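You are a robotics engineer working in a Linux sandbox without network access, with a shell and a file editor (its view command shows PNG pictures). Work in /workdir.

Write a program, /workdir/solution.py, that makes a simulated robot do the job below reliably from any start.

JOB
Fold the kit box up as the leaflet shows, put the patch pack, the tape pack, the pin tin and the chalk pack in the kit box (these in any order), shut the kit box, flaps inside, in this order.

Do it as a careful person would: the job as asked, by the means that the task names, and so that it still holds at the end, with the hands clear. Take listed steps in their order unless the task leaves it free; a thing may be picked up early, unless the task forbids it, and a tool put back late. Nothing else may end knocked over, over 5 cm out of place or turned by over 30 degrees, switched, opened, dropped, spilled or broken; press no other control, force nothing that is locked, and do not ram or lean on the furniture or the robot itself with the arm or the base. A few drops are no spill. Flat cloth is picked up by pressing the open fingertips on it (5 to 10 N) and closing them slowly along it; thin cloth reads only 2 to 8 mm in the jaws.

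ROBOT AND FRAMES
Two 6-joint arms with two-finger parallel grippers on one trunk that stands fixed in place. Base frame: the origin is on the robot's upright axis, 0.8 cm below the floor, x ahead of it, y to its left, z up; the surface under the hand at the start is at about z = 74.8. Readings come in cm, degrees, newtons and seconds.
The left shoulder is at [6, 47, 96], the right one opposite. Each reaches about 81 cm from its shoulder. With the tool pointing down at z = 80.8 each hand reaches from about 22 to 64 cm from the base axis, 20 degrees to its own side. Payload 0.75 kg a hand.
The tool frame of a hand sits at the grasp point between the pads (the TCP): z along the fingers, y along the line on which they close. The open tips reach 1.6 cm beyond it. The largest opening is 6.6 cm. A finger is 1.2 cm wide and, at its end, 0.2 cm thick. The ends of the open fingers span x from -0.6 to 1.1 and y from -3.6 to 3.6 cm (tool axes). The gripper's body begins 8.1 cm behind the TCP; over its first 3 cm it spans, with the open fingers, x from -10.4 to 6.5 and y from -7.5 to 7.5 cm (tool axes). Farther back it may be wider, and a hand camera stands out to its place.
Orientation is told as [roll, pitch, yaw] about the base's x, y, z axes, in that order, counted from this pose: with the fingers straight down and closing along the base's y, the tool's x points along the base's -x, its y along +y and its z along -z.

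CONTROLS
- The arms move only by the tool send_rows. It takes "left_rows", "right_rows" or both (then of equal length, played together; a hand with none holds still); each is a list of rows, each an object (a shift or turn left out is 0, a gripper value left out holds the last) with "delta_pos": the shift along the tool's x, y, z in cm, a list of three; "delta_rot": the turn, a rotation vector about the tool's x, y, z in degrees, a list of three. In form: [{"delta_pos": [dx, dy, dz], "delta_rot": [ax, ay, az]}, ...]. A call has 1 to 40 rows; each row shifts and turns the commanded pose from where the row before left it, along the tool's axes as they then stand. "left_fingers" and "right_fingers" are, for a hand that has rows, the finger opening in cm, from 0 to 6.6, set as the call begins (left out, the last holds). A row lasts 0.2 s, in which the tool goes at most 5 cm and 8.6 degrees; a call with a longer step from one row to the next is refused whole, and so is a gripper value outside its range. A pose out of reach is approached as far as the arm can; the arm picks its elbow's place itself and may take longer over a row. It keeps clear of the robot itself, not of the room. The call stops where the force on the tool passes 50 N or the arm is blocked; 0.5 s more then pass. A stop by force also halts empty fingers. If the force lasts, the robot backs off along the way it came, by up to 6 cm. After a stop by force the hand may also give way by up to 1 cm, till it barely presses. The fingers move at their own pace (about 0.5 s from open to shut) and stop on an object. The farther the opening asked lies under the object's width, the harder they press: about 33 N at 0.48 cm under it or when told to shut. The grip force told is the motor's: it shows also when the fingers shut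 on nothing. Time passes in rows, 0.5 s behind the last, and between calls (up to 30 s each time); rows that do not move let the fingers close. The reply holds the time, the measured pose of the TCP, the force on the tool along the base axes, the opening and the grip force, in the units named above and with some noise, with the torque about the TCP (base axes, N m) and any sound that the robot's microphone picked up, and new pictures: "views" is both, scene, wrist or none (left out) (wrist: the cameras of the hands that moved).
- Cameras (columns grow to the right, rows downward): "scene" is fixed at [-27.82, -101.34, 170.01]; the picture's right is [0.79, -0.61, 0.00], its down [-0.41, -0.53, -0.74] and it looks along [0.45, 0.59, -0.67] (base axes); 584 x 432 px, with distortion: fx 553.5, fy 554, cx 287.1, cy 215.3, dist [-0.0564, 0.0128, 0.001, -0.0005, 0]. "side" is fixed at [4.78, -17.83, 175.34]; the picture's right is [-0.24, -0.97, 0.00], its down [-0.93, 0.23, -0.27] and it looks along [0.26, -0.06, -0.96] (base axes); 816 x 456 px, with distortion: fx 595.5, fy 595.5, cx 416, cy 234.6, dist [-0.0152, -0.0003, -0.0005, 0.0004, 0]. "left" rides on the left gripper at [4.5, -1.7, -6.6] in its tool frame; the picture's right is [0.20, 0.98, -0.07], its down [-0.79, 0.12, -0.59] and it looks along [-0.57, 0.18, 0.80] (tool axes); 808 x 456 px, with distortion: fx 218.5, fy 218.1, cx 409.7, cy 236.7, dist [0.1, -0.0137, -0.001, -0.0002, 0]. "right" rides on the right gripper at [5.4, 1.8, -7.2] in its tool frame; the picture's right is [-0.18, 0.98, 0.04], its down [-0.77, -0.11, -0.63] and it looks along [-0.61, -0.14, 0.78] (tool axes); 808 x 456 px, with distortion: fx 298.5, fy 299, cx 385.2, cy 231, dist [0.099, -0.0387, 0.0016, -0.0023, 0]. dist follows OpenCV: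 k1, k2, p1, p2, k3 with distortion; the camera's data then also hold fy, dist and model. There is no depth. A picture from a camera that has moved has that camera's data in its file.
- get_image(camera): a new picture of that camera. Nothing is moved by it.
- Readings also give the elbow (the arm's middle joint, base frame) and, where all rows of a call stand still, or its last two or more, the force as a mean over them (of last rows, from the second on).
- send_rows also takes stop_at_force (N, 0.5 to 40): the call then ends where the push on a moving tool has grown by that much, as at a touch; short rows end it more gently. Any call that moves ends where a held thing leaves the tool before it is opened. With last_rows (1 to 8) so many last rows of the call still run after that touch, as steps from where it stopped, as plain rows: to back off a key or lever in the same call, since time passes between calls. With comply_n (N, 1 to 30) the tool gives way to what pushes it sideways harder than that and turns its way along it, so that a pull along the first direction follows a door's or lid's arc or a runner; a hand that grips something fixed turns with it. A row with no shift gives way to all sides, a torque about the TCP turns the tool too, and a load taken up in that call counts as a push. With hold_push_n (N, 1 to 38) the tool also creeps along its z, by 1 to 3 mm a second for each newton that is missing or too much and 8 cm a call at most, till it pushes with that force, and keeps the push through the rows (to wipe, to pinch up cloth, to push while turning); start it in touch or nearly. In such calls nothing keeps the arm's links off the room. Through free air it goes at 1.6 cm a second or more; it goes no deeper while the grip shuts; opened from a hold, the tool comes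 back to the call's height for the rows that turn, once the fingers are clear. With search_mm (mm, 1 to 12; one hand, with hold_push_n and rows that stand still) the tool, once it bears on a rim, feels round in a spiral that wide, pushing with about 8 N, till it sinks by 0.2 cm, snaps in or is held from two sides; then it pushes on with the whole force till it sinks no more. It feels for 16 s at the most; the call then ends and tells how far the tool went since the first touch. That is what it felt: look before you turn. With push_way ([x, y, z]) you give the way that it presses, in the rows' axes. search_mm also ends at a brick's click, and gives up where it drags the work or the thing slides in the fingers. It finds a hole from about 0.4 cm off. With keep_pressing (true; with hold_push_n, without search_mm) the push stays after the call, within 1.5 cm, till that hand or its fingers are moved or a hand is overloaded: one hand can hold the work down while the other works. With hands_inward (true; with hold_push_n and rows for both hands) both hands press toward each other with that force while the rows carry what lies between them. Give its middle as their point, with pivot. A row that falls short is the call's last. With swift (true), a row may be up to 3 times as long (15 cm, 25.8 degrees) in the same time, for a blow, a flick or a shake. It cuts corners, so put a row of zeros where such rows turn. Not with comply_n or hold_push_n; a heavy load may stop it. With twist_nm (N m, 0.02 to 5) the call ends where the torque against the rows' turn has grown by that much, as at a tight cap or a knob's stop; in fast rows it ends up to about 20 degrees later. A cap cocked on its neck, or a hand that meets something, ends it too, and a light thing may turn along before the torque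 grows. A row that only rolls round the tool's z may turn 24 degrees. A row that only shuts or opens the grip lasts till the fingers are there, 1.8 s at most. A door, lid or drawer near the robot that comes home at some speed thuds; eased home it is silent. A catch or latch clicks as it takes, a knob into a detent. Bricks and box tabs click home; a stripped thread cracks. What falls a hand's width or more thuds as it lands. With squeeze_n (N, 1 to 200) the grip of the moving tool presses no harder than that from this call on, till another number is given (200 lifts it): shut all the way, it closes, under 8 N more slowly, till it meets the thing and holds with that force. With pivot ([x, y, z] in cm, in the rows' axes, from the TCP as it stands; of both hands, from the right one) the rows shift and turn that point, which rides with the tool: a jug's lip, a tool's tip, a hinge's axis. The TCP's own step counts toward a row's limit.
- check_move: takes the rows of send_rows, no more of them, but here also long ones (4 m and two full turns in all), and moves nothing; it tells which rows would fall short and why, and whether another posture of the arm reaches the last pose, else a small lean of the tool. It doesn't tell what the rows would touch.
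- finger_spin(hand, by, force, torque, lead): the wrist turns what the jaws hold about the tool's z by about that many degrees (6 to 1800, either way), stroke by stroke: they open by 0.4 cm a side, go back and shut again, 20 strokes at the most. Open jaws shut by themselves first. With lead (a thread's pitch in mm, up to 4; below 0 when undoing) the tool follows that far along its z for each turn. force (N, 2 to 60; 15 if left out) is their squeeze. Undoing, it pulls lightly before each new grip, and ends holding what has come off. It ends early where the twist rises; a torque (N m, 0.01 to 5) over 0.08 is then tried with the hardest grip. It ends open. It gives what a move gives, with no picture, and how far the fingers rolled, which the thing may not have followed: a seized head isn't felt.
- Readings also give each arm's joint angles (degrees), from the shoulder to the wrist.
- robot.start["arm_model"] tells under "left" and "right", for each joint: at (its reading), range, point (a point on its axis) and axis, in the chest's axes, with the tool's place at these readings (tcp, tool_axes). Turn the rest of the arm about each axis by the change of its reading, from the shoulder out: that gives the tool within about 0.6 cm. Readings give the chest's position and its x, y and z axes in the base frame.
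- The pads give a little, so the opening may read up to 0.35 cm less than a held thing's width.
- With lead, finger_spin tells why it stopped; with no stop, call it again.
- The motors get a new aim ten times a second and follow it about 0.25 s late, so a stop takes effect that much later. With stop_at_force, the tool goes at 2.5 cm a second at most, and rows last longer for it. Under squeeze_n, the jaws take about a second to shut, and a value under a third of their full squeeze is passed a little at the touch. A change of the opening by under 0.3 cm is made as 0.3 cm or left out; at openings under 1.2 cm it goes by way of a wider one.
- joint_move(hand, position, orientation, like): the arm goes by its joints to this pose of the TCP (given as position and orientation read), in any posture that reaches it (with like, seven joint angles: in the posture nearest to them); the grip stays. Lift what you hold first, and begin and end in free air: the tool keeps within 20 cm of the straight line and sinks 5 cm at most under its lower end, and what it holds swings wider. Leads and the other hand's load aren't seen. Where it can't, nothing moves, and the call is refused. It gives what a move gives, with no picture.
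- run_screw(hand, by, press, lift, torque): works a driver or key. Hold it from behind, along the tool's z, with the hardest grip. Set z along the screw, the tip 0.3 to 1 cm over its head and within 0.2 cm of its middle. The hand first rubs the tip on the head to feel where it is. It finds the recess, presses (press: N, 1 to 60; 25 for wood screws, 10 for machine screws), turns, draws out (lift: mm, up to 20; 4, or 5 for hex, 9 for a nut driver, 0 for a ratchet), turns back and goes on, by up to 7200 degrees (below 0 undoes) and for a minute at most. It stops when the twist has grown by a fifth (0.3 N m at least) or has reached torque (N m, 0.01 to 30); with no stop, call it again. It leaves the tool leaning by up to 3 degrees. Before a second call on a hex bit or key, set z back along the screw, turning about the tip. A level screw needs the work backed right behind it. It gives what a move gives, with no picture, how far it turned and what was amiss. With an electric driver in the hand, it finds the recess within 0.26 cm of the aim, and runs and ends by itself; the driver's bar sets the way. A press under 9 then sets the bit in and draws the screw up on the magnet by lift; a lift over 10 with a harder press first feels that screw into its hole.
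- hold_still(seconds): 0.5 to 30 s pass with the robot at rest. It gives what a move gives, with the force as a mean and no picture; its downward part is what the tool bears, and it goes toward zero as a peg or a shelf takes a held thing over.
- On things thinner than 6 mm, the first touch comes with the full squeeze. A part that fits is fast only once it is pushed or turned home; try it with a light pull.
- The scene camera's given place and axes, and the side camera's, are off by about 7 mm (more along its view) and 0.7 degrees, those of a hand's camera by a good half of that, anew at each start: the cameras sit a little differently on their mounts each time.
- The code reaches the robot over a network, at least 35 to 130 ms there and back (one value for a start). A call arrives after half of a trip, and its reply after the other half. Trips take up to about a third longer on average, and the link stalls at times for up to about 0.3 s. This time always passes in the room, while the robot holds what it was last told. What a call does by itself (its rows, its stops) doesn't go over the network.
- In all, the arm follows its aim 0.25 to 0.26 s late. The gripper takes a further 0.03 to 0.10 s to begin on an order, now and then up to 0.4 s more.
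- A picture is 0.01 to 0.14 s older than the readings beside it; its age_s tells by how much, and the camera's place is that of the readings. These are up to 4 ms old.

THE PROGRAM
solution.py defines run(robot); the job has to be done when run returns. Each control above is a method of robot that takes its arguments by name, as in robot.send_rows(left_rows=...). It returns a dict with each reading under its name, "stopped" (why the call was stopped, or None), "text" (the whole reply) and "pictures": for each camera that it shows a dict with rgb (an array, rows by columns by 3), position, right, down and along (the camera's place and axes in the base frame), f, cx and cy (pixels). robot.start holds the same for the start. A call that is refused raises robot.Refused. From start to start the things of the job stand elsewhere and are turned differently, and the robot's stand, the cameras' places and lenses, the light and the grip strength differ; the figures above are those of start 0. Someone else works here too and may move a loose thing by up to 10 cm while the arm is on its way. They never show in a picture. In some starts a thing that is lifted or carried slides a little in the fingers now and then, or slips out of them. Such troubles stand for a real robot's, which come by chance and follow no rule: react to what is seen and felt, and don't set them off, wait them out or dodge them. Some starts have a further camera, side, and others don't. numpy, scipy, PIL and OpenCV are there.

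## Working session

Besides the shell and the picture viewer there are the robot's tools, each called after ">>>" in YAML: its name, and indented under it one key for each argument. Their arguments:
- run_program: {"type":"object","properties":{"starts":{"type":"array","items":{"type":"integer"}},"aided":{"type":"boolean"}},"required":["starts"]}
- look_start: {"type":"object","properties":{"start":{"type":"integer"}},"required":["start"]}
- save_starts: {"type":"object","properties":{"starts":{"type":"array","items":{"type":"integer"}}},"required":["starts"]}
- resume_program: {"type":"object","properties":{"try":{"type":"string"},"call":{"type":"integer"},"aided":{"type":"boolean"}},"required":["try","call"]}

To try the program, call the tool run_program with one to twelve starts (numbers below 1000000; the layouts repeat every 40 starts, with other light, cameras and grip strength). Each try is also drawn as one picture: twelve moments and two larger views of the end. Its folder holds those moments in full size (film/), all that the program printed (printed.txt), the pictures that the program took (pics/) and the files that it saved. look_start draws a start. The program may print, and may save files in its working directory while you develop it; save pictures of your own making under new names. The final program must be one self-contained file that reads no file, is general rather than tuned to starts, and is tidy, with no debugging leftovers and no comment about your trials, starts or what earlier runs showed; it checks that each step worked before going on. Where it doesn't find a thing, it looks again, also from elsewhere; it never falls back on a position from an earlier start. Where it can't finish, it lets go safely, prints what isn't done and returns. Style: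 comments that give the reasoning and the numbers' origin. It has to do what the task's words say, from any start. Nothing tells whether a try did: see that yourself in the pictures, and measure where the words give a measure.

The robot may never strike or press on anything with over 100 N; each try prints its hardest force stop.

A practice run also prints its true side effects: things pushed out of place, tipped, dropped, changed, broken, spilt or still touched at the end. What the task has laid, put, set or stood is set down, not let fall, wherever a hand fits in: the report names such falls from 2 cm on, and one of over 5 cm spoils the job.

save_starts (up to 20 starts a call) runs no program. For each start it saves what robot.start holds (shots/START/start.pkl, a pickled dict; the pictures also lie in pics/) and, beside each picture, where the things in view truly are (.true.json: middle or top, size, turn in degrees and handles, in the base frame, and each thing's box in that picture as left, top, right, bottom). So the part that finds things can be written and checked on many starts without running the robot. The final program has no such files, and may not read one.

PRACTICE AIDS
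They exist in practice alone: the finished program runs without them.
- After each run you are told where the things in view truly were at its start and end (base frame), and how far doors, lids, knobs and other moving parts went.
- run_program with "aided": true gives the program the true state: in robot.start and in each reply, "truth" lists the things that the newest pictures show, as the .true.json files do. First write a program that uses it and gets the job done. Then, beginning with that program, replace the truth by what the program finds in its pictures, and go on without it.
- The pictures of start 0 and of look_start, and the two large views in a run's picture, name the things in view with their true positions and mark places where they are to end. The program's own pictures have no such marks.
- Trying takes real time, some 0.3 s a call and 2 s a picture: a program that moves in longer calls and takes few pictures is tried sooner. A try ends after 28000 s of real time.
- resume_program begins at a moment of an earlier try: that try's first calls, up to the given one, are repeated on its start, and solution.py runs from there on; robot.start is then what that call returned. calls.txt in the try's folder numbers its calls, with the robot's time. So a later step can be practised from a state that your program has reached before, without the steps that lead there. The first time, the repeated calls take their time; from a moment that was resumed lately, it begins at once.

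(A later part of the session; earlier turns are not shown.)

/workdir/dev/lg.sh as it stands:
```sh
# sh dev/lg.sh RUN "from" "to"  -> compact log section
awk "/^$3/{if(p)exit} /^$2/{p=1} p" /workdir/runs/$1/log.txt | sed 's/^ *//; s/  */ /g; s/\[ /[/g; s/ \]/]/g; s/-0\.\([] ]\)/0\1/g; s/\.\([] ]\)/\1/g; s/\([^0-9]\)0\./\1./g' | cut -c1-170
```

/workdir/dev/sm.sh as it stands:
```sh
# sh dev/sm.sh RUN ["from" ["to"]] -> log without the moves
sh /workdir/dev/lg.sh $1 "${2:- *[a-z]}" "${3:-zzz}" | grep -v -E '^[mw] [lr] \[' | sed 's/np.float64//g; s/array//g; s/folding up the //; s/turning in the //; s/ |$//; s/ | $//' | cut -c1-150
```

>>> run_program:
  starts: [136,142,156,158,160,171,185,193,174,177]
  aided: true

```text
start 136: the program ran to its end; ended at 3377 s after 1807 calls; force stops 0; side effects: none; picture: runs/091_start136/film.png
truly, at the start (base frame, cm): kit box middle [39.7, -24.1, 74.2], turned 161.0 degrees; patch pack middle [31.9, -0.3, 75.0], turned 6.0 degrees; kit box inside top [39.6, -24.3, 74.3], turned 161.0 degrees; tape pack middle [54.1, 15.1, 74.9], turned -68.0 degrees; pin tin middle [33.1, 12.0, 75.0], turned 61.0 degrees; chalk pack middle [47.9, 8.7, 74.9], turned 109.0 degrees; kit box right side middle [29.0, -20.5, 74.2], turned to -0.0 degrees (shut 90.0, open 0.0); kit box front wall middle [43.2, -13.9, 74.2], turned to -0.0 degrees (shut 90.0, open 0.0); kit box right front ear middle [32.5, -10.3, 74.2], turned to -0.0 degrees (shut 90.0, open 0.0); kit box back wall middle [36.2, -34.4, 74.2], turned to -0.0 degrees (shut 90.0, open 0.0); kit box right back ear middle [25.5, -30.7, 74.2], turned to 0.0 degrees (shut 90.0, open 0.0); side wall middle [48.5, 26.5, 80.1], turned -70.0 degrees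; kit box wall top middle [44.2, -11.0, 74.2], turned to -0.0 degrees (shut 90.0, open 0.0); kit box left side middle [50.4, -27.8, 74.2], turned to -0.0 degrees (shut 90.0, open 0.0); kit box inner wall middle [45.1, -8.3, 74.2], turned to -0.0 degrees (shut 90.0, open 0.0); side wall middle [46.5, 32.1, 80.1], turned -70.0 degrees
truly, at the end (base frame, cm): kit box middle [41.0, -7.9, 74.2], turned -175.0 degrees; patch pack middle [33.1, 56.3, 75.0], turned -122.0 degrees; kit box inside top [41.0, -8.1, 74.3], turned -175.0 degrees; tape pack middle [54.1, 15.1, 74.9], turned -68.0 degrees; pin tin middle [32.5, 22.4, 75.0], turned -14.0 degrees; chalk pack middle [33.0, 48.5, 74.9], turned -91.0 degrees; reel rod middle [42.1, 40.3, 81.1], turned 103.0 degrees; rod collar middle [30.8, 34.3, 74.5], turned 85.0 degrees; rod collar middle [29.2, 41.8, 74.5], turned 114.0 degrees; side wall middle [46.5, 32.1, 80.1], turned -70.0 degrees; kit box right lid wing middle [32.6, -30.2, 74.2], turned to 1.1 degrees (shut 90.0, open 0.0); reel rod middle [51.1, 42.4, 81.1], turned 103.0 degrees; side wall middle [48.5, 26.5, 80.1], turned -70.0 degrees; rod block middle [46.6, 41.4, 75.5], turned -77.0 degrees; kit box lid flap middle [43.6, -38.8, 74.2], turned to 0.7 degrees (shut 90.0, open 0.0); slotted block middle [47.5, 29.3, 75.2], turned -70.0 degrees
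truly, parts that move: kit box right side turns from 90 (shut) to 0 (open) degrees: -0 at the start, -0 to 138.4 on the way, 86.2 at the end; kit box front wall turns from 90 (shut) to 0 (open) degrees: -0 at the start, -0.5 to 91.3 on the way, 52.4 at the end; kit box right front ear turns from 90 (shut) to 0 (open) degrees: -0 at the start, -7.7 to 160.8 on the way, 87.4 at the end; kit box back wall turns from 90 (shut) to 0 (open) degrees: -0 at the start, -2.2 to 0.3 on the way, -0 at the end; kit box right back ear turns from 90 (shut) to 0 (open) degrees: 0 at the start, -7.7 to 154.4 on the way, 90.9 at the end; kit box wall top turns from 90 (shut) to 0 (open) degrees: -0 at the start, -0.3 to 97.5 on the way, 49.2 at the end; kit box left side turns from 90 (shut) to 0 (open) degrees: -0 at the start, -0 to 138 on the way, 86.2 at the end; kit box inner wall turns from 90 (shut) to 0 (open) degrees: -0 at the start, -0.5 to 129.8 on the way, 66.8 at the end
Stopped: locking the front wall did not succeed. Not done: locking the front wall; folding up the near wing; folding up the far wi
sim 3376 real 4145

start 142: the program ran to its end; ended at 2731 s after 1529 calls; force stops 0; side effects: none; picture: runs/091_start142/film.png
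truly, at the start (base frame, cm): kit box middle [37.7, -16.9, 75.1], turned 170.0 degrees; patch pack middle [37.1, 25.0, 76.0], turned 106.0 degrees; kit box inside top [37.6, -17.1, 75.2], turned 170.0 degrees; tape pack middle [48.4, 15.9, 75.8], turned 171.0 degrees; pin tin middle [57.9, 13.4, 75.9], turned 175.0 degrees; chalk pack middle [52.3, 0.4, 75.9], turned 26.0 degrees; kit box right side middle [26.5, -15.0, 75.1], turned to -0.0 degrees (shut 90.0, open 0.0); kit box right back ear middle [24.7, -25.6, 75.1], turned to 0.0 degrees (shut 90.0, open 0.0); kit box back wall middle [35.9, -27.6, 75.1], turned to -0.0 degrees (shut 90.0, open 0.0); kit box right front ear middle [28.3, -4.4, 75.1], turned to -0.0 degrees (shut 90.0, open 0.0); kit box front wall middle [39.5, -6.2, 75.1], turned to -0.0 degrees (shut 90.0, open 0.0); kit box wall top middle [40.0, -3.3, 75.1], turned to -0.0 degrees (shut 90.0, open 0.0); kit box left side middle [48.8, -18.8, 75.1], turned to -0.0 degrees (shut 90.0, open 0.0); kit box inner wall middle [40.4, -0.4, 75.1], turned to -0.0 degrees (shut 90.0, open 0.0); kit box left back ear middle [47.0, -29.4, 75.1], turned to 0.0 degrees (shut 90.0, open 0.0); kit box left front ear middle [50.6, -8.2, 75.1], turned to -0.0 degrees (shut 90.0, open 0.0)
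truly, at the end (base frame, cm): kit box middle [36.3, -7.5, 75.1], turned 143.0 degrees; patch pack middle [31.1, -7.0, 76.3], turned 61.0 degrees; kit box inside top [36.2, -7.7, 75.2], turned 143.0 degrees; tape pack middle [35.7, -3.8, 76.1], turned 140.0 degrees; pin tin middle [42.1, -8.2, 76.2], turned -15.0 degrees; chalk pack middle [37.2, -13.1, 76.2], turned -38.0 degrees; kit box lid flap middle [24.8, -22.6, 92.2], turned to 94.4 degrees (shut 90.0, open 0.0); kit box left lid wing middle [34.2, -25.1, 86.1], turned to 64.7 degrees (shut 90.0, open 0.0); kit box lid middle [26.2, -20.7, 84.7], turned to 17.5 degrees (shut 90.0, open 0.0); rod collar middle [41.2, 46.8, 75.4], turned 86.0 degrees; kit box right lid wing middle [19.8, -14.1, 86.0], turned to 64.6 degrees (shut 90.0, open 0.0); side wall middle [52.2, 33.0, 80.9], turned -135.0 degrees; kit box left back ear middle [36.2, -17.1, 77.8], turned to 92.6 degrees (shut 90.0, open 0.0); reel rod middle [54.2, 49.3, 81.9], turned 83.0 degrees; kit box back wall middle [30.0, -15.7, 76.7], turned to 38.6 degrees (shut 90.0, open 0.0); side wall middle [56.3, 37.2, 80.9], turned -135.0 degrees
truly, parts that move: kit box right side turns from 90 (shut) to 0 (open) degrees: -0 at the start, -0 to 138.4 on the way, 91.5 at the end; kit box right back ear turns from 90 (shut) to 0 (open) degrees: 0 at the start, -8.3 to 154.8 on the way, 91.4 at the end; kit box back wall turns from 90 (shut) to 0 (open) degrees: -0 at the start, -0.6 to 90.6 on the way, 38.6 at the end; kit box right front ear turns from 90 (shut) to 0 (open) degrees: -0 at the start, -8.3 to 161.1 on the way, 89.6 at the end; kit box front wall turns from 90 (shut) to 0 (open) degrees: -0 at the start, -0.1 to 91.2 on the way, 89.5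 at the end; kit box wall top turns from 90 (shut) to 0 (open) degrees: -0 at the start, -0.8 to 88.7 on the way, 87.1 at the end; kit box left side turns from 90 (shut) to 0 (open) degrees: -0 at the start, -0 to 140.8 on the way, 89 at the end; kit box inner wall turns from 90 (shut) to 0 (open) degrees: -0 at the start, -0.4 to 137 on the way, 92.1 at the end
Stopped: bringing the lid's wings inside did not succeed. Not done: bringing the lid's wings inside; shutting the lid.
sim 2731 real 3195

start 156: the program ran to its end; ended at 2686 s after 1519 calls; force stops 0; side effects: none; picture: runs/091_start156/film.png
truly, at the start (base frame, cm): kit box middle [34.5, -11.3, 73.7], turned 157.0 degrees; patch pack middle [45.2, 22.3, 74.6], turned -60.0 degrees; kit box inside top [34.5, -11.5, 73.9], turned 157.0 degrees; tape pack middle [32.9, 27.2, 74.4], turned 89.0 degrees; pin tin middle [60.8, 15.4, 74.6], turned 18.0 degrees; chalk pack middle [57.7, 21.7, 74.5], turned 137.0 degrees; kit box front wall middle [38.7, -1.3, 73.7], turned to -0.0 degrees (shut 90.0, open 0.0); kit box wall top middle [39.9, 1.5, 73.7], turned to -0.0 degrees (shut 90.0, open 0.0); kit box right front ear middle [28.2, 3.0, 73.7], turned to -0.0 degrees (shut 90.0, open 0.0); kit box right side middle [24.1, -6.9, 73.7], turned to -0.0 degrees (shut 90.0, open 0.0); kit box inner wall middle [41.0, 4.2, 73.7], turned to -0.0 degrees (shut 90.0, open 0.0); kit box left front ear middle [49.1, -5.7, 73.7], turned to -0.0 degrees (shut 90.0, open 0.0); kit box left side middle [45.0, -15.7, 73.7], turned to -0.0 degrees (shut 90.0, open 0.0); kit box back wall middle [30.4, -21.3, 73.7], turned to -0.0 degrees (shut 90.0, open 0.0); kit box right back ear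 middle [20.0, -16.9, 73.7], turned to 0.0 degrees (shut 90.0, open 0.0); kit box left back ear middle [40.8, -25.6, 73.7], turned to 0.0 degrees (shut 90.0, open 0.0)
truly, at the end (base frame, cm): kit box middle [38.7, -6.2, 73.7], turned 145.0 degrees; patch pack middle [34.4, -6.0, 74.9], turned -34.0 degrees; kit box inside top [38.6, -6.4, 73.9], turned 145.0 degrees; tape pack middle [37.9, -1.8, 74.7], turned -35.0 degrees; pin tin middle [44.3, -5.7, 74.9], turned 13.0 degrees; chalk pack middle [40.0, -10.7, 74.8], turned -32.0 degrees; kit box lid flap middle [31.7, -16.2, 92.5], turned to 101.2 degrees (shut 90.0, open 0.0); kit box left lid wing middle [39.6, -20.8, 85.7], turned to 63.1 degrees (shut 90.0, open 0.0); kit box lid middle [31.2, -17.0, 85.0], turned to 35.6 degrees (shut 90.0, open 0.0); side wall middle [49.0, 36.4, 79.6], turned -131.0 degrees; kit box right lid wing middle [24.8, -10.4, 85.7], turned to 65.2 degrees (shut 90.0, open 0.0); side wall middle [52.9, 40.8, 79.6], turned -131.0 degrees; rod collar middle [38.5, 58.6, 74.0], turned 57.0 degrees; slotted block middle [51.0, 38.6, 74.8], turned -131.0 degrees; kit box left back ear middle [39.1, -15.8, 76.4], turned to 94.0 degrees (shut 90.0, open 0.0); kit box back wall middle [33.0, -14.5, 75.6], turned to 45.0 degrees (shut 90.0, open 0.0)
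truly, parts that move: kit box front wall turns from 90 (shut) to 0 (open) degrees: -0 at the start, -0.2 to 90.5 on the way, 89.5 at the end; kit box wall top turns from 90 (shut) to 0 (open) degrees: -0 at the start, -0.4 to 90.4 on the way, 88.6 at the end; kit box right front ear turns from 90 (shut) to 0 (open) degrees: -0 at the start, -10.1 to 161 on the way, 89.6 at the end; kit box right side turns from 90 (shut) to 0 (open) degrees: -0 at the start, -0 to 139.5 on the way, 91.4 at the end; kit box inner wall turns from 90 (shut) to 0 (open) degrees: -0 at the start, -0.4 to 128.9 on the way, 90.6 at the end; kit box left front ear turns from 90 (shut) to 0 (open) degrees: -0 at the start, -14.2 to 158.3 on the way, 89.6 at the end; kit box left side turns from 90 (shut) to 0 (open) degrees: -0 at the start, -0 to 141.5 on the way, 89 at the end; kit box back wall turns from 90 (shut) to 0 (open) degrees: -0 at the start, -0.2 to 90.6 on the way, 45 at the end
Stopped: bringing the lid's wings inside did not succeed. Not done: bringing the lid's wings inside; shutting the lid.
sim 2685 real 3123

start 158: the program ran to its end; ended at 3113 s after 1753 calls; force stops 0; side effects: none; picture: runs/091_start158/film.png
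truly, at the start (base frame, cm): kit box middle [45.0, -11.9, 74.3], turned -174.0 degrees; patch pack middle [64.5, 18.5, 75.1], turned -133.0 degrees; kit box inside top [45.0, -12.1, 74.4], turned -174.0 degrees; tape pack middle [52.9, 29.0, 75.0], turned -123.0 degrees; pin tin middle [28.9, 12.0, 75.2], turned -101.0 degrees; chalk pack middle [44.9, 14.1, 75.1], turned 128.0 degrees; side wall middle [48.8, 39.7, 80.3], turned -91.0 degrees; side wall middle [48.9, 45.8, 80.3], turned -91.0 degrees; kit box right front ear middle [32.7, -2.3, 74.3], turned to -0.0 degrees (shut 90.0, open 0.0); kit box right side middle [33.8, -13.0, 74.3], turned to -0.0 degrees (shut 90.0, open 0.0); slotted block middle [48.8, 42.7, 75.3], turned -91.0 degrees; kit box front wall middle [44.0, -1.1, 74.3], turned to -0.0 degrees (shut 90.0, open 0.0); reel rod middle [41.4, 55.1, 81.5], turned 93.0 degrees; kit box wall top middle [43.7, 1.8, 74.3], turned to -0.0 degrees (shut 90.0, open 0.0); kit box inner wall middle [43.4, 4.8, 74.3], turned to -0.0 degrees (shut 90.0, open 0.0); rod collar middle [30.4, 46.6, 74.6], turned 55.0 degrees
truly, at the end (base frame, cm): kit box middle [36.3, -8.8, 74.3], turned 138.0 degrees; patch pack middle [32.4, -7.5, 75.4], turned 50.0 degrees; kit box inside top [36.2, -9.0, 74.4], turned 138.0 degrees; tape pack middle [36.4, -3.1, 75.3], turned -39.0 degrees; pin tin middle [41.8, -7.3, 75.5], turned -154.0 degrees; chalk pack middle [36.7, -13.8, 75.4], turned 140.0 degrees; kit box lid flap middle [27.5, -18.8, 93.1], turned to 95.1 degrees (shut 90.0, open 0.0); kit box left lid wing middle [35.2, -23.9, 86.1], turned to 61.5 degrees (shut 90.0, open 0.0); kit box lid middle [27.2, -19.1, 85.4], turned to 34.1 degrees (shut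 90.0, open 0.0); rod collar middle [30.4, 46.6, 74.6], turned 55.0 degrees; reel rod middle [41.4, 55.1, 81.5], turned 93.0 degrees; side wall middle [48.8, 39.7, 80.3], turned -91.0 degrees; side wall middle [48.9, 45.8, 80.3], turned -91.0 degrees; kit box right lid wing middle [21.5, -11.8, 86.1], turned to 63.0 degrees (shut 90.0, open 0.0); slotted block middle [48.8, 42.7, 75.3], turned -91.0 degrees; kit box left back ear middle [35.4, -18.5, 77.0], turned to 90.1 degrees (shut 90.0, open 0.0)
truly, parts that move: kit box right front ear turns from 90 (shut) to 0 (open) degrees: -0 at the start, -4.9 to 161.3 on the way, 89.6 at the end; kit box right side turns from 90 (shut) to 0 (open) degrees: -0 at the start, -0 to 137 on the way, 89 at the end; kit box front wall turns from 90 (shut) to 0 (open) degrees: -0 at the start, -0.5 to 91.7 on the way, 89.5 at the end; kit box wall top turns from 90 (shut) to 0 (open) degrees: -0 at the start, -0.3 to 90.5 on the way, 88.6 at the end; kit box inner wall turns from 90 (shut) to 0 (open) degrees: -0 at the start, -0.4 to 130.4 on the way, 90.6 at the end; kit box right lid wing turns from 90 (shut) to 0 (open) degrees: 0 at the start, 0 to 108.3 on the way, 63 at the end; kit box right back ear turns from 90 (shut) to 0 (open) degrees: 0 at the start, -4.9 to 154.2 on the way, 91.7 at the end; kit box lid flap turns from 90 (shut) to 0 (open) degrees: 0 at the start, 0 to 158.7 on the way, 95.1 at the end
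Stopped: bringing the lid's wings inside did not succeed. Not done: bringing the lid's wings inside; shutting the lid.
sim 3113 real 3547

start 160: the program ran to its end; ended at 2868 s after 1582 calls; force stops 0; side effects: none; picture: runs/091_start160/film.png
truly, at the start (base frame, cm): kit box middle [36.8, -32.0, 74.9], turned 157.0 degrees; patch pack middle [53.9, -11.6, 75.8], turned 46.0 degrees; kit box inside top [36.7, -32.1, 75.1], turned 157.0 degrees; tape pack middle [49.6, -1.1, 75.7], turned 91.0 degrees; pin tin middle [35.9, 6.1, 75.8], turned -159.0 degrees; chalk pack middle [33.0, -5.8, 75.7], turned -147.0 degrees; kit box back wall middle [32.6, -41.9, 74.9], turned to -0.0 degrees (shut 90.0, open 0.0); kit box right back ear middle [22.2, -37.5, 74.9], turned to 0.0 degrees (shut 90.0, open 0.0); kit box right side middle [26.3, -27.6, 74.9], turned to -0.0 degrees (shut 90.0, open 0.0); kit box left back ear middle [43.0, -46.2, 74.9], turned to 0.0 degrees (shut 90.0, open 0.0); kit box left side middle [47.2, -36.3, 74.9], turned to -0.0 degrees (shut 90.0, open 0.0); kit box lid middle [28.6, -51.4, 74.9], turned to 0.0 degrees (shut 90.0, open 0.0); kit box right front ear middle [30.5, -17.7, 74.9], turned to -0.0 degrees (shut 90.0, open 0.0); kit box front wall middle [41.0, -22.0, 74.9], turned to -0.0 degrees (shut 90.0, open 0.0); kit box right lid wing middle [19.0, -47.8, 74.9], turned to 0.0 degrees (shut 90.0, open 0.0); leaflet middle [62.1, -38.5, 88.1], turned -100.0 degrees
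truly, at the end (base frame, cm): kit box middle [33.7, -9.4, 74.9], turned 152.0 degrees; patch pack middle [29.1, -10.8, 76.1], turned -25.0 degrees; kit box inside top [33.6, -9.5, 75.1], turned 152.0 degrees; tape pack middle [32.6, -4.9, 76.0], turned -29.0 degrees; pin tin middle [37.5, -9.1, 76.1], turned -167.0 degrees; chalk pack middle [35.0, -15.0, 76.0], turned 150.0 degrees; kit box lid flap middle [25.1, -25.8, 92.1], turned to 97.4 degrees (shut 90.0, open 0.0); kit box left lid wing middle [34.9, -26.9, 86.0], turned to 61.7 degrees (shut 90.0, open 0.0); kit box lid middle [26.1, -23.9, 84.8], turned to 17.8 degrees (shut 90.0, open 0.0); kit box right lid wing middle [18.7, -18.5, 86.0], turned to 63.7 degrees (shut 90.0, open 0.0); rod collar middle [40.2, 41.7, 75.3], turned 114.0 degrees; reel rod middle [50.4, 30.8, 81.7], turned 99.0 degrees; rod collar middle [40.8, 26.0, 75.3], turned 130.0 degrees; kit box left back ear middle [35.3, -18.8, 77.6], turned to 93.1 degrees (shut 90.0, open 0.0); kit box back wall middle [29.0, -18.4, 76.6], turned to 39.5 degrees (shut 90.0, open 0.0); kit box right back ear middle [25.2, -13.5, 77.5], turned to 93.8 degrees (shut 90.0, open 0.0)
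truly, parts that move: kit box back wall turns from 90 (shut) to 0 (open) degrees: -0 at the start, -0.2 to 90.6 on the way, 39.5 at the end; kit box right back ear turns from 90 (shut) to 0 (open) degrees: 0 at the start, -7.1 to 157.4 on the way, 93.8 at the end; kit box right side turns from 90 (shut) to 0 (open) degrees: -0 at the start, -0 to 138.1 on the way, 91.2 at the end; kit box left back ear turns from 90 (shut) to 0 (open) degrees: 0 at the start, -5.5 to 156.3 on the way, 93.1 at the end; kit box left side turns from 90 (shut) to 0 (open) degrees: -0 at the start, -0 to 137.3 on the way, 89.2 at the end; kit box lid turns from 90 (shut) to 0 (open) degrees: 0 at the start, 0 to 35.1 on the way, 17.8 at the end; kit box right front ear turns from 90 (shut) to 0 (open) degrees: -0 at the start, -7.1 to 164.9 on the way, 89.6 at the end; kit box front wall turns from 90 (shut) to 0 (open) degrees: -0 at the start, -0.1 to 91.5 on the way, 89.5 at the end
Stopped: bringing the lid's wings inside did not succeed. Not done: bringing the lid's wings inside; shutting the lid.
sim 2868 real 3261

start 171: the program ran to its end; ended at 2954 s after 1639 calls; force stops 0; side effects: none; picture: runs/091_start171/film.png
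truly, at the start (base frame, cm): kit box middle [38.6, -27.0, 73.2], turned -171.0 degrees; patch pack middle [41.4, 3.2, 74.0], turned 110.0 degrees; kit box inside top [38.6, -27.2, 73.3], turned -171.0 degrees; tape pack middle [56.9, 1.1, 73.9], turned -42.0 degrees; pin tin middle [33.9, 17.5, 74.1], turned -14.0 degrees; chalk pack middle [31.4, -0.7, 73.9], turned -146.0 degrees; kit box left side middle [49.8, -25.3, 73.2], turned to -0.0 degrees (shut 90.0, open 0.0); kit box front wall middle [37.0, -16.3, 73.2], turned to -0.0 degrees (shut 90.0, open 0.0); kit box back wall middle [40.2, -37.7, 73.2], turned to -0.0 degrees (shut 90.0, open 0.0); kit box left front ear middle [48.1, -14.7, 73.2], turned to -0.0 degrees (shut 90.0, open 0.0); kit box wall top middle [36.5, -13.3, 73.2], turned to -0.0 degrees (shut 90.0, open 0.0); kit box left back ear middle [51.3, -35.9, 73.2], turned to 0.0 degrees (shut 90.0, open 0.0); kit box right side middle [27.4, -28.7, 73.2], turned to -0.0 degrees (shut 90.0, open 0.0); kit box inner wall middle [36.1, -10.4, 73.2], turned to -0.0 degrees (shut 90.0, open 0.0); leaflet middle [67.7, -29.5, 86.3], turned -98.0 degrees; kit box right front ear middle [25.8, -18.0, 73.2], turned to -0.0 degrees (shut 90.0, open 0.0)
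truly, at the end (base frame, cm): kit box middle [43.5, 1.8, 73.2], turned 150.0 degrees; patch pack middle [39.6, 0.9, 74.3], turned -120.0 degrees; kit box inside top [43.4, 1.7, 73.3], turned 150.0 degrees; tape pack middle [43.1, 5.4, 74.2], turned 151.0 degrees; pin tin middle [50.3, 1.7, 74.4], turned -163.0 degrees; chalk pack middle [44.9, -3.3, 74.2], turned -29.0 degrees; rod collar middle [35.6, 39.5, 73.5], turned 122.0 degrees; kit box lid flap middle [35.0, -13.2, 88.7], turned to 102.4 degrees (shut 90.0, open 0.0); reel rod middle [50.3, 41.4, 80.3], turned 102.0 degrees; rod collar middle [37.4, 51.5, 73.5], turned 127.0 degrees; kit box lid middle [35.4, -12.4, 81.2], turned to 55.8 degrees (shut 90.0, open 0.0); kit box left lid wing middle [44.2, -15.7, 82.2], turned to 60.7 degrees (shut 90.0, open 0.0); side wall middle [50.5, 21.9, 78.7], turned -123.0 degrees; side wall middle [53.5, 26.6, 78.7], turned -123.0 degrees; rod block middle [54.9, 42.4, 74.5], turned -78.0 degrees; reel rod middle [59.5, 43.4, 80.3], turned 102.0 degrees
truly, parts that move: kit box left side turns from 90 (shut) to 0 (open) degrees: -0 at the start, -0 to 138.2 on the way, 89.1 at the end; kit box front wall turns from 90 (shut) to 0 (open) degrees: -0 at the start, -0.1 to 97.6 on the way, 89.5 at the end; kit box back wall turns from 90 (shut) to 0 (open) degrees: -0 at the start, -0.3 to 90.6 on the way, 11.1 at the end; kit box left front ear turns from 90 (shut) to 0 (open) degrees: -0 at the start, -7.4 to 156.1 on the way, 89.6 at the end; kit box wall top turns from 90 (shut) to 0 (open) degrees: -0 at the start, -0 to 89.7 on the way, 87.9 at the end; kit box left back ear turns from 90 (shut) to 0 (open) degrees: 0 at the start, -7.4 to 156.2 on the way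, 93.1 at the end; kit box right side turns from 90 (shut) to 0 (open) degrees: -0 at the start, -0 to 139.3 on the way, 91.3 at the end; kit box inner wall turns from 90 (shut) to 0 (open) degrees: -0 at the start, -0.2 to 127.3 on the way, 91.3 at the end
Stopped: the box is not to be made out in the pictures. Not done: bringing the lid's wings inside; shutting the lid.
sim 2954 real 3404

start 185: the program ran to its end; ended at 3151 s after 1818 calls; force stops 0; side effects: none; picture: runs/091_start185/film.png
truly, at the start (base frame, cm): kit box middle [34.7, -14.5, 75.0], turned 137.0 degrees; patch pack middle [46.3, 10.3, 75.9], turned 153.0 degrees; kit box inside top [34.6, -14.7, 75.2], turned 137.0 degrees; tape pack middle [55.6, 6.2, 75.8], turned 79.0 degrees; pin tin middle [37.0, 9.5, 75.9], turned -46.0 degrees; chalk pack middle [36.9, 28.3, 75.8], turned -27.0 degrees; kit box right side middle [26.4, -6.8, 75.0], turned to -0.0 degrees (shut 90.0, open 0.0); kit box right back ear middle [19.1, -14.7, 75.0], turned to 0.0 degrees (shut 90.0, open 0.0); kit box right front ear middle [33.7, 1.0, 75.0], turned to -0.0 degrees (shut 90.0, open 0.0); kit box back wall middle [27.3, -22.5, 75.0], turned to -0.0 degrees (shut 90.0, open 0.0); kit box front wall middle [42.0, -6.6, 75.0], turned to -0.0 degrees (shut 90.0, open 0.0); kit box wall top middle [44.1, -4.4, 75.0], turned to -0.0 degrees (shut 90.0, open 0.0); side wall middle [54.0, 29.2, 81.1], turned -101.0 degrees; kit box right lid wing middle [12.6, -23.3, 75.0], turned to 0.0 degrees (shut 90.0, open 0.0); kit box left side middle [43.0, -22.2, 75.0], turned to -0.0 degrees (shut 90.0, open 0.0); kit box inner wall middle [46.1, -2.3, 75.0], turned to -0.0 degrees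 (shut 90.0, open 0.0)
truly, at the end (base frame, cm): kit box middle [35.4, -4.6, 75.0], turned 137.0 degrees; patch pack middle [30.4, -4.8, 76.2], turned 142.0 degrees; kit box inside top [35.3, -4.7, 75.2], turned 137.0 degrees; tape pack middle [36.5, 0.2, 76.1], turned -45.0 degrees; pin tin middle [41.3, -5.6, 76.2], turned 149.0 degrees; chalk pack middle [35.7, -9.3, 76.1], turned 138.0 degrees; kit box lid flap middle [22.8, -18.0, 92.4], turned to 95.7 degrees (shut 90.0, open 0.0); kit box left lid wing middle [31.8, -21.7, 86.2], turned to 62.0 degrees (shut 90.0, open 0.0); kit box lid middle [24.2, -16.4, 84.9], turned to 18.0 degrees (shut 90.0, open 0.0); rod collar middle [40.3, 44.8, 75.4], turned 31.0 degrees; reel rod middle [48.7, 45.2, 81.7], turned 87.0 degrees; rod collar middle [43.3, 52.5, 75.4], turned 79.0 degrees; kit box right lid wing middle [18.5, -9.2, 86.2], turned to 63.4 degrees (shut 90.0, open 0.0); side wall middle [55.2, 35.3, 81.1], turned -101.0 degrees; side wall middle [54.0, 29.2, 81.1], turned -101.0 degrees; kit box left back ear middle [34.3, -14.1, 77.7], turned to 93.9 degrees (shut 90.0, open 0.0)
truly, parts that move: kit box right side turns from 90 (shut) to 0 (open) degrees: -0 at the start, -0 to 142 on the way, 91.4 at the end; kit box right back ear turns from 90 (shut) to 0 (open) degrees: 0 at the start, -16.1 to 157.9 on the way, 93.7 at the end; kit box right front ear turns from 90 (shut) to 0 (open) degrees: -0 at the start, -15.8 to 159 on the way, 89.6 at the end; kit box back wall turns from 90 (shut) to 0 (open) degrees: -0 at the start, -1.1 to 90.6 on the way, 39.9 at the end; kit box front wall turns from 90 (shut) to 0 (open) degrees: -0 at the start, -0.1 to 92.6 on the way, 89.5 at the end;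 kit box wall top turns from 90 (shut) to 0 (open) degrees: -0 at the start, -0.4 to 93.9 on the way, 92.1 at the end; kit box right lid wing turns from 90 (shut) to 0 (open) degrees: 0 at the start, 0 to 109 on the way, 63.4 at the end; kit box left side turns from 90 (shut) to 0 (open) degrees: -0 at the start, -0 to 135.6 on the way, 89.5 at the end
Stopped: bringing the lid's wings inside did not succeed. Not done: bringing the lid's wings inside; shutting the lid.
sim 3151 real 3632

start 193: the program ran to its end; ended at 3011 s after 1578 calls; force stops 0; side effects: none; picture: runs/091_start193/film.png
truly, at the start (base frame, cm): kit box middle [31.3, -19.2, 73.4], turned 162.0 degrees; patch pack middle [47.5, 17.1, 74.3], turned 26.0 degrees; kit box inside top [31.2, -19.3, 73.6], turned 162.0 degrees; tape pack middle [49.4, 6.8, 74.2], turned -124.0 degrees; pin tin middle [28.1, 11.1, 74.3], turned 2.0 degrees; chalk pack middle [40.9, 24.3, 74.2], turned 130.0 degrees; kit box right front ear middle [23.9, -5.4, 73.4], turned to -0.0 degrees (shut 90.0, open 0.0); kit box front wall middle [34.7, -8.9, 73.4], turned to -0.0 degrees (shut 90.0, open 0.0); kit box right side middle [20.5, -15.6, 73.4], turned to -0.0 degrees (shut 90.0, open 0.0); kit box wall top middle [35.6, -6.0, 73.4], turned to -0.0 degrees (shut 90.0, open 0.0); kit box inner wall middle [36.5, -3.2, 73.4], turned to -0.0 degrees (shut 90.0, open 0.0); side wall middle [52.4, 30.2, 79.2], turned -131.0 degrees; kit box left front ear middle [45.4, -12.5, 73.4], turned to -0.0 degrees (shut 90.0, open 0.0); kit box right back ear middle [17.2, -25.8, 73.4], turned to 0.0 degrees (shut 90.0, open 0.0); kit box back wall middle [27.9, -29.4, 73.4], turned to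 -0.0 degrees (shut 90.0, open 0.0); kit box left side middle [42.0, -22.7, 73.4], turned to -0.0 degrees (shut 90.0, open 0.0)
truly, at the end (base frame, cm): kit box inside top [35.6, -7.0, 73.6], turned 141.0 degrees; reel rod middle [47.1, 48.1, 80.1], turned 80.0 degrees; rod collar middle [37.2, 51.7, 73.8], turned 48.0 degrees; side wall middle [52.4, 30.2, 79.2], turned -131.0 degrees; reel rod middle [55.7, 46.5, 80.1], turned 80.0 degrees; side wall middle [56.2, 34.6, 79.2], turned -131.0 degrees; rod block middle [51.4, 47.3, 74.7], turned -100.0 degrees; kit box back wall middle [30.6, -13.2, 76.1], turned to 90.4 degrees (shut 90.0, open 0.0); slotted block middle [54.3, 32.4, 74.5], turned -131.0 degrees; kit box left lid wing middle [42.2, -12.1, 77.4], turned to 88.1 degrees (shut 90.0, open 0.0); kit box lid middle [35.4, -7.2, 79.4], turned to 84.6 degrees (shut 90.0, open 0.0); kit box left side middle [42.4, -12.3, 76.1], turned to 90.0 degrees (shut 90.0, open 0.0)
truly, parts that move: kit box right front ear turns from 90 (shut) to 0 (open) degrees: -0 at the start, -7.6 to 161.3 on the way, 89.6 at the end; kit box front wall turns from 90 (shut) to 0 (open) degrees: -0 at the start, -0.1 to 91.4 on the way, 89.5 at the end; kit box right side turns from 90 (shut) to 0 (open) degrees: -0 at the start, -0 to 138.3 on the way, 88.9 at the end; kit box wall top turns from 90 (shut) to 0 (open) degrees: -0 at the start, -0.2 to 89.9 on the way, 86.5 at the end; kit box inner wall turns from 90 (shut) to 0 (open) degrees: -0 at the start, -0.4 to 133.9 on the way, 92.7 at the end; kit box left front ear turns from 90 (shut) to 0 (open) degrees: -0 at the start, -13 to 157.7 on the way, 89.6 at the end; kit box right back ear turns from 90 (shut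) to 0 (open) degrees: 0 at the start, -7.6 to 156.8 on the way, 93.4 at the end; kit box back wall turns from 90 (shut) to 0 (open) degrees: -0 at the start, -0.9 to 90.6 on the way, 90.4 at the end
The kit box is folded, packed and shut.
sim 3011 real 3399

start 174: the program ran to its end; ended at 2740 s after 1480 calls; force stops 1, the hardest at 50 N; side effects: none; picture: runs/091_start174/film.png
truly, at the start (base frame, cm): kit box middle [47.5, -18.8, 73.6], turned -173.0 degrees; patch pack middle [35.5, 18.1, 74.4], turned 99.0 degrees; kit box inside top [47.5, -18.9, 73.7], turned -173.0 degrees; tape pack middle [46.5, 9.6, 74.4], turned -58.0 degrees; pin tin middle [46.1, 23.5, 74.4], turned 120.0 degrees; chalk pack middle [57.6, 14.5, 74.5], turned 178.0 degrees; kit box right front ear middle [35.0, -9.4, 73.6], turned to -0.0 degrees (shut 90.0, open 0.0); kit box right side middle [36.2, -20.1, 73.6], turned to -0.0 degrees (shut 90.0, open 0.0); kit box front wall middle [46.2, -8.0, 73.6], turned to -0.0 degrees (shut 90.0, open 0.0); kit box wall top middle [45.8, -5.0, 73.6], turned to -0.0 degrees (shut 90.0, open 0.0); kit box inner wall middle [45.5, -2.1, 73.6], turned to -0.0 degrees (shut 90.0, open 0.0); side wall middle [45.4, 30.9, 79.5], turned -92.0 degrees; kit box right back ear middle [37.5, -30.8, 73.6], turned to 0.0 degrees (shut 90.0, open 0.0); side wall middle [45.6, 36.9, 79.5], turned -92.0 degrees; kit box back wall middle [48.7, -29.5, 73.6], turned to -0.0 degrees (shut 90.0, open 0.0); slotted block middle [45.5, 33.9, 74.6], turned -92.0 degrees
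truly, at the end (base frame, cm): kit box middle [37.3, -8.4, 73.6], turned 148.0 degrees; kit box inside top [37.2, -8.5, 73.7], turned 148.0 degrees; side wall middle [45.6, 36.9, 79.5], turned -92.0 degrees; reel rod middle [42.8, 50.1, 80.3], turned 81.0 degrees; side wall middle [45.4, 30.9, 79.5], turned -92.0 degrees; rod collar middle [33.0, 48.2, 73.9], turned 127.0 degrees; slotted block middle [45.5, 33.9, 74.6], turned -92.0 degrees; rod collar middle [31.7, 55.3, 73.9], turned 72.0 degrees; reel rod middle [51.6, 48.7, 80.3], turned 81.0 degrees; rod block middle [47.2, 49.4, 74.8], turned -99.0 degrees; kit box back wall middle [32.9, -15.3, 76.3], turned to 90.4 degrees (shut 90.0, open 0.0); kit box right back ear middle [28.3, -11.8, 76.3], turned to 92.9 degrees (shut 90.0, open 0.0); dispenser base middle [43.5, 64.8, 74.7], turned -89.0 degrees; kit box lid middle [37.0, -8.8, 78.6], turned to 92.0 degrees (shut 90.0, open 0.0)
truly, parts that move: kit box right front ear turns from 90 (shut) to 0 (open) degrees: -0 at the start, -10.5 to 159.8 on the way, 89.6 at the end; kit box right side turns from 90 (shut) to 0 (open) degrees: -0 at the start, -0 to 139.7 on the way, 89.6 at the end; kit box front wall turns from 90 (shut) to 0 (open) degrees: -0 at the start, -0.1 to 92 on the way, 89.5 at the end; kit box wall top turns from 90 (shut) to 0 (open) degrees: -0 at the start, -0 to 91.5 on the way, 89.8 at the end; kit box inner wall turns from 90 (shut) to 0 (open) degrees: -0 at the start, -0.3 to 129.6 on the way, 89.4 at the end; kit box right back ear turns from 90 (shut) to 0 (open) degrees: 0 at the start, -10.5 to 157.2 on the way, 92.9 at the end; kit box back wall turns from 90 (shut) to 0 (open) degrees: -0 at the start, -0.9 to 90.6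 on the way, 90.4 at the end; kit box left front ear turns from 90 (shut) to 0 (open) degrees: -0 at the start, -6.3 to 155.3 on the way, 89.6 at the end
The kit box is folded, packed and shut.
sim 2739 real 2925

start 177: the program ran to its end; ended at 2425 s after 1323 calls; force stops 0; side effects: none; picture: runs/091_start177/film.png
truly, at the start (base frame, cm): kit box middle [46.1, -11.0, 74.6], turned -170.0 degrees; patch pack middle [29.5, 30.6, 75.4], turned 13.0 degrees; kit box inside top [46.2, -11.1, 74.8], turned -170.0 degrees; tape pack middle [46.5, 15.2, 75.3], turned 87.0 degrees; pin tin middle [31.8, 9.7, 75.5], turned -103.0 degrees; chalk pack middle [41.4, 24.5, 75.5], turned 78.0 degrees; kit box right side middle [35.0, -13.0, 74.6], turned to -0.0 degrees (shut 90.0, open 0.0); kit box right front ear middle [33.1, -2.4, 74.6], turned to -0.0 degrees (shut 90.0, open 0.0); kit box front wall middle [44.2, -0.3, 74.6], turned to -0.0 degrees (shut 90.0, open 0.0); kit box wall top middle [43.7, 2.6, 74.6], turned to -0.0 degrees (shut 90.0, open 0.0); kit box right back ear middle [37.0, -23.6, 74.6], turned to 0.0 degrees (shut 90.0, open 0.0); kit box inner wall middle [43.1, 5.5, 74.6], turned to -0.0 degrees (shut 90.0, open 0.0); kit box back wall middle [48.1, -21.6, 74.6], turned to -0.0 degrees (shut 90.0, open 0.0); kit box left side middle [57.3, -8.9, 74.6], turned to -0.0 degrees (shut 90.0, open 0.0); kit box left front ear middle [55.3, 1.7, 74.6], turned to -0.0 degrees (shut 90.0, open 0.0); kit box right lid wing middle [39.9, -33.9, 74.6], turned to 0.0 degrees (shut 90.0, open 0.0)
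truly, at the end (base frame, cm): kit box inside top [31.0, -4.2, 74.8], turned 153.0 degrees; side wall middle [46.5, 46.4, 80.4], turned -36.0 degrees; rod collar middle [27.5, 54.5, 75.0], turned 64.0 degrees; side wall middle [51.3, 43.0, 80.4], turned -36.0 degrees; slotted block middle [48.9, 44.7, 75.7], turned -36.0 degrees; rod collar middle [23.5, 60.8, 75.0], turned 114.0 degrees; rod block middle [42.3, 59.6, 75.8], turned -86.0 degrees; kit box left back ear middle [32.8, -13.5, 77.3], turned to 91.2 degrees (shut 90.0, open 0.0); kit box back wall middle [27.5, -11.3, 77.3], turned to 90.0 degrees (shut 90.0, open 0.0); kit box wall top middle [34.6, 3.0, 80.0], turned to 87.2 degrees (shut 90.0, open 0.0)
truly, parts that move: kit box right side turns from 90 (shut) to 0 (open) degrees: -0 at the start, -0 to 137.8 on the way, 89.7 at the end; kit box right front ear turns from 90 (shut) to 0 (open) degrees: -0 at the start, -6.5 to 161.7 on the way, 89.6 at the end; kit box front wall turns from 90 (shut) to 0 (open) degrees: -0 at the start, -0.1 to 91.5 on the way, 89.5 at the end; kit box wall top turns from 90 (shut) to 0 (open) degrees: -0 at the start, -0 to 89.9 on the way, 87.2 at the end; kit box right back ear turns from 90 (shut) to 0 (open) degrees: 0 at the start, -6.4 to 157.7 on the way, 92.5 at the end; kit box inner wall turns from 90 (shut) to 0 (open) degrees: -0 at the start, -0.4 to 131.2 on the way, 92 at the end; kit box back wall turns from 90 (shut) to 0 (open) degrees: -0 at the start, -0.3 to 90.6 on the way, 90 at the end; kit box left side turns from 90 (shut) to 0 (open) degrees: -0 at the start, -0 to 137.3 on the way, 89.6 at the end
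The kit box is folded, packed and shut.
sim 2424 real 2726
```

```bash
cd /workdir; for s in 142 156 160; do echo == $s; sh dev/sm.sh 091_start$s bringing zzz | cut -c1-150 | head -24; done
```

```text
== 142
bringing the lid's wings inside
moving the box to [36.0, -10.0, -30.0]
[2163] look .61 [35.8 -10.2 -29.6] d[-.2 -.2 .4]
the move was stopped in row 27 (left hand): the held thing left the tool; the commanded pose is now the measured one
[2222] look .65 [36 -7.7 -35.8] d[.2 2.5 -6.2] ba=41(37) li=10(14) tu=103(102) fw=63(64) nw=66(64)
the move was stopped in row 27 (left hand): the held thing left the tool; the commanded pose is now the measured one
[2291] look .65 [36.4 -5.4 -42.4] d[.5 2.4 -6.6] ba=40(38) li=13(16) tu=103(101) fw=64(64) nw=65(64)
moving the box to [36.0, -10.0, -30.0]
[2328] look .61 [36 -10.1 -30] d[0 -.1 0]
the move was stopped in row 28 (left hand): the held thing left the tool; the commanded pose is now the measured one
[2386] look .67 [36.1 -7.7 -37.5] d[.1 2.5 -7.5] ba=40(38) li=14(17) tu=100(100) fw=64(64) nw=67(64)
the move was stopped in row 27 (left hand): the held thing left the tool; the commanded pose is now the measured one
[2456] look .66 [36.5 -5.6 -46.2] d[.5 2.1 -8.7] ba=40(38) li=15(17) tu=100(98) fw=64(64) nw=65(64)
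moving the box to [36.0, -10.0, -30.0]
[2492] look .62 [36 -10.1 -30.2] d[0 -.1 -.2]
the move was stopped in row 29 (left hand): the held thing left the tool; the commanded pose is now the measured one
[2551] look .65 [36.1 -7.7 -37.8] d[.2 2.4 -7.7] ba=40(38) li=14(17) tu=96(96) fw=64(64) nw=66(64)
the move was stopped in row 27 (left hand): the held thing left the tool; the commanded pose is now the measured one
[2620] look .67 [36.7 -6 -47.6] d[.6 1.7 -9.8] ba=40(38) li=15(17) tu=97(95) fw=65(64) nw=64(64)
moving the box to [36.0, -10.0, -30.0]
[2656] look .64 [36.1 -10.1 -29.7] d[.1 -.1 .3]
the move was stopped in row 27 (left hand): the held thing left the tool; the commanded pose is now the measured one
[2715] look .68 [36.4 -7.8 -37.4] d[.2 2.2 -7.6] ba=40(38) li=15(17) tu=94(94) fw=63(64) nw=66(64)
Stopped: bringing the lid's wings inside did not succeed Not done: bringing the lid's wings inside; shutting the lid.
== 156
bringing the lid's wings inside
moving the box to [36.0, -10.0, -30.0]
[2188] look .66 [36 -9.8 -29.8] d[0 .2 .2]
[2260] look .59 [37.6 -7.7 -34.2] d[.1 -.5 -4.4] ba=44(82?) li=27(30) tu=103(104) fw=84(63) nw=68(65)
[2345] look .61 [38.8 -6.3 -42.3] d[-.4 -1 -8.1] ba=42(42) li=34(33) tu=104(104) fw=88(63) nw=68(65)
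moving the box to [36.0, -10.0, -30.0]
[2384] look .60 [35.9 -10 -30.4] d[-.1 0 -.4]
[2457] look .54 [37.1 -7.9 -41] d[-.3 -.5 -10.6] ba=50(65?) li=21(33) tu=99(104) fw=84(63) nw=70(65)
moving the box to [36.0, -10.0, -30.0]
[2491] look .61 [35.9 -9.7 -30] d[-.1 .3 0]
[2562] look .55 [37 -8.1 -36.2] d[-.4 -.9 -6.2] ba=48(65?) li=20(34) tu=98(104) fw=79(63) nw=68(65)
moving the box to [36.0, -10.0, -30.0]
[2597] look .59 [35.8 -10.1 -30.3] d[-.2 -.1 -.3]
[2668] look .58 [39.1 -6.7 -35.5] d[1.8 .8 -5.2] ba=43(64?) li=37(35) tu=99(101) fw=61(63) nw=66(65)
Stopped: bringing the lid's wings inside did not succeed Not done: bringing the lid's wings inside; shutting the lid.
sim 2685 real 3123
== 160
bringing the lid's wings inside
moving the box to [34.0, -10.0, -22.5]
[2272] look .58 [33.9 -9.5 -20.4] d[-.1 .5 2.1]
the move was stopped in row 29 (left hand): the held thing left the tool; the commanded pose is now the measured one
[2331] look .75 [33.4 -8.3 -24.1] d[-.5 1.2 -3.7] ba=40(39?) li=13(15) tu=99(103) fw=60(61) nw=66(63)
the move was stopped in row 29 (left hand): the held thing left the tool; the commanded pose is now the measured one
[2403] look .70 [32.6 -7.4 -30.3] d[-.8 1 -6.2] ba=40(39) li=14(16) tu=99(102) fw=60(61) nw=67(63)
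moving the box to [34.0, -10.0, -22.5]
[2440] look .48 [34 -9.9 -21.8] d[0 .1 .7]
the move was stopped in row 29 (left hand): the held thing left the tool; the commanded pose is now the measured one
[2500] look .72 [33.6 -9.1 -28.4] d[-.4 .8 -6.7] ba=40(39?) li=14(17) tu=97(101) fw=61(61) nw=66(63)
the move was stopped in row 29 (left hand): the held thing left the tool; the commanded pose is now the measured one
[2569] look .71 [33.1 -8.6 -36] d[-.5 .5 -7.6] ba=40(38) li=14(17) tu=98(100) fw=61(61) nw=66(63)
moving the box to [34.0, -10.0, -22.5]
[2606] look .50 [34 -9.9 -21.6] d[0 .1 .9]
the move was stopped in row 29 (left hand): the held thing left the tool; the commanded pose is now the measured one
[2667] look .71 [33.6 -9 -29.1] d[-.4 .9 -7.4] ba=39(39?) li=16(17) tu=97(99) fw=61(61) nw=65(63)
the move was stopped in row 29 (left hand): the held thing left the tool; the commanded pose is now the measured one
[2736] look .71 [32.9 -8.2 -35.1] d[-.7 .7 -6.1] ba=40(39) li=14(17) tu=98(98) fw=61(61) nw=66(63)
moving the box to [34.0, -10.0, -22.5]
[2773] look .45 [33.9 -10 -21.7] d[-.1 0 .8]
[2788] look .51 [33.9 -10.1 -21.8] d[-.1 -.1 .7]
[2788] look6 .51 [33.9 -10.1 -21.8] d[-.1 -.1 .7]
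[2788] look13 .51 [33.9 -10.1 -21.8] d[-.1 -.1 .7]
```

```bash
cd /workdir; sh dev/lg.sh 091_start160 bringing zzz | head -40
```

```text
bringing the lid's wings inside
moving the box to [34.0, -10.0, -22.5]
m r [-8.4 0 3.4] e[0 0 .1] F[2 1 2] w3.42/0 t3.6 
m r [-8.6 0 3] e[-.2 0 -.3] F[1 1 8] w.21/32 t3.6 
m r [-8.7 .1 3.3] e[-.2 .1 0] F[0 2 2] w.18/32 t3.5 
m r [-8.6 0 3.1] e[-.1 0 -.2] F[0 -1 1] w2.19/0 t3.5 ba=39
m r [-8.5 -.1 9] e[0 -.1 0] F[0 0 -3] w2.19/0 t3.6 
[2272] look .58 [33.9 -9.5 -20.4] d[-.1 .5 2.1] |
m r [6.4 7.6 6.5] e[-.1 0 .1] F[1 1 1] w.00/15 t31.2 
m r [6.4 7.6 5.6] e[-.1 0 -.1] F[0 0 3] w.00/15 t31.2 
m r [6.4 7.6 5.5] e[-.1 0 -.2] F[-3 -6 13] w.00/14 t31.6 
m l [-9.2 -19 19.8] e[-.1 -.1 -.2] F[-4 5 0] w3.96/0 t16.0 
m l [-9.4 -18.9 13.7] e[-.3 0 -.2] F[-5 8 -1] w3.96/0 t15.9 
m l [-9.1 -19 14] e[0 -.1 0] F[0 2 2] w.18/31 t15.7 
m l [-9.5 -3.3 16.2] e[-.1 -.2 .5] F[5 -7 0] w.21/17 t-5.3 
m r [6.5 7.7 7.1] e[0 .1 -.1] F[2 2 -2] w.00/15 t31.7 li=9
m r [9.9 -3.9 14.5] e[.1 .1 0] F[5 5 -2] w.00/15 t31.2 ba=89
m l [-8.6 -3.2 15.7] e[-.5 -.1 -.1] F[-6 5 2] w.27/16 t-.8 r [9.1 -4.5 14.4] e[.9 -.5 -.2] F[7 3 0] w.00/15 t31.2 ba=81 li=23 fw=76 nw=84
the move was stopped in row 29 (left hand): the held thing left the tool; the commanded pose is now the measured one
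m r [6.9 5.2 9.2] e[0 -.1 -.3] F[1 2 -3] w.00/15 t31.4 ba=39 nbe=93
m l [-7.9 6.5 9.2] e[-.1 0 -.3] F[3 -1 -4] w.00/25 t.5 
[2331] look .75 [33.4 -8.3 -24.1] d[-.5 1.2 -3.7] ba=40(39?) li=13(15) tu=99(103) fw=60(61) nw=66(63) |
m r [6.5 7.6 6.4] e[0 0 0] F[0 0 2] w.00/25 t31.1 
m r [6.5 7.5 5.6] e[0 -.1 -.1] F[1 1 3] w.00/25 t31.5 
m r [6.5 7.5 5.5] e[0 -.1 -.2] F[-1 -3 9] w.00/25 t31.6 
m r [6.5 7.5 5.5] e[0 -.1 -.2] F[0 -2 13] w.00/25 t31.6 
m l [-9.4 -17.7 20.6] e[-.3 -.2 -.1] F[-3 5 0] w4.11/0 t13.4 
m l [-9.2 -17.4 14.4] e[-.1 .1 -.3] F[-4 4 -1] w4.11/0 t13.2 
m l [-9.1 -17.5 14.5] e[0 0 -.2] F[0 0 2] w.21/17 t13.2 
m l [-9.6 -3.5 16.1] e[-.2 -.4 .4] F[5 -4 0] w.21/15 t-5.2 
m r [6.5 7.5 7.1] e[0 -.1 -.1] F[1 1 -2] w.00/25 t31.4 li=19
m r [9.9 -4 14.5] e[0 0 -.1] F[4 5 -2] w.00/25 t31.3 ba=81
m l [-8.5 -3.1 15.6] e[-.3 -.1 -.2] F[-8 5 1] w.30/18 t-.8 r [9.3 -4.3 14.5] e[1.1 -.4 -.1] F[7 4 -1] w.00/25 t30.9 ba=72 li=34 fw=82 nw=80
the move was stopped in row 29 (left hand): the held thing left the tool; the commanded pose is now the measured one
m r [7.1 5.1 9.4] e[0 -.1 -.3] F[1 1 -3] w.00/25 t31.6 ba=39 fw=70 nw=63
m l [-7.8 6.6 9.3] e[0 .1 -.3] F[4 -2 -4] w.00/26 t.6 
[2403] look .70 [32.6 -7.4 -30.3] d[-.8 1 -6.2] ba=40(39) li=14(16) tu=99(102) fw=60(61) nw=67(63) |
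moving the box to [34.0, -10.0, -22.5]
m r [8.7 -.1 3.3] e[-.1 -.1 0] F[-1 1 1] w3.54/0 t3.2 
m r [8.7 -.3 2.9] e[-.1 -.3 -.4] F[-2 -5 0] w.18/32 t3.3 
```

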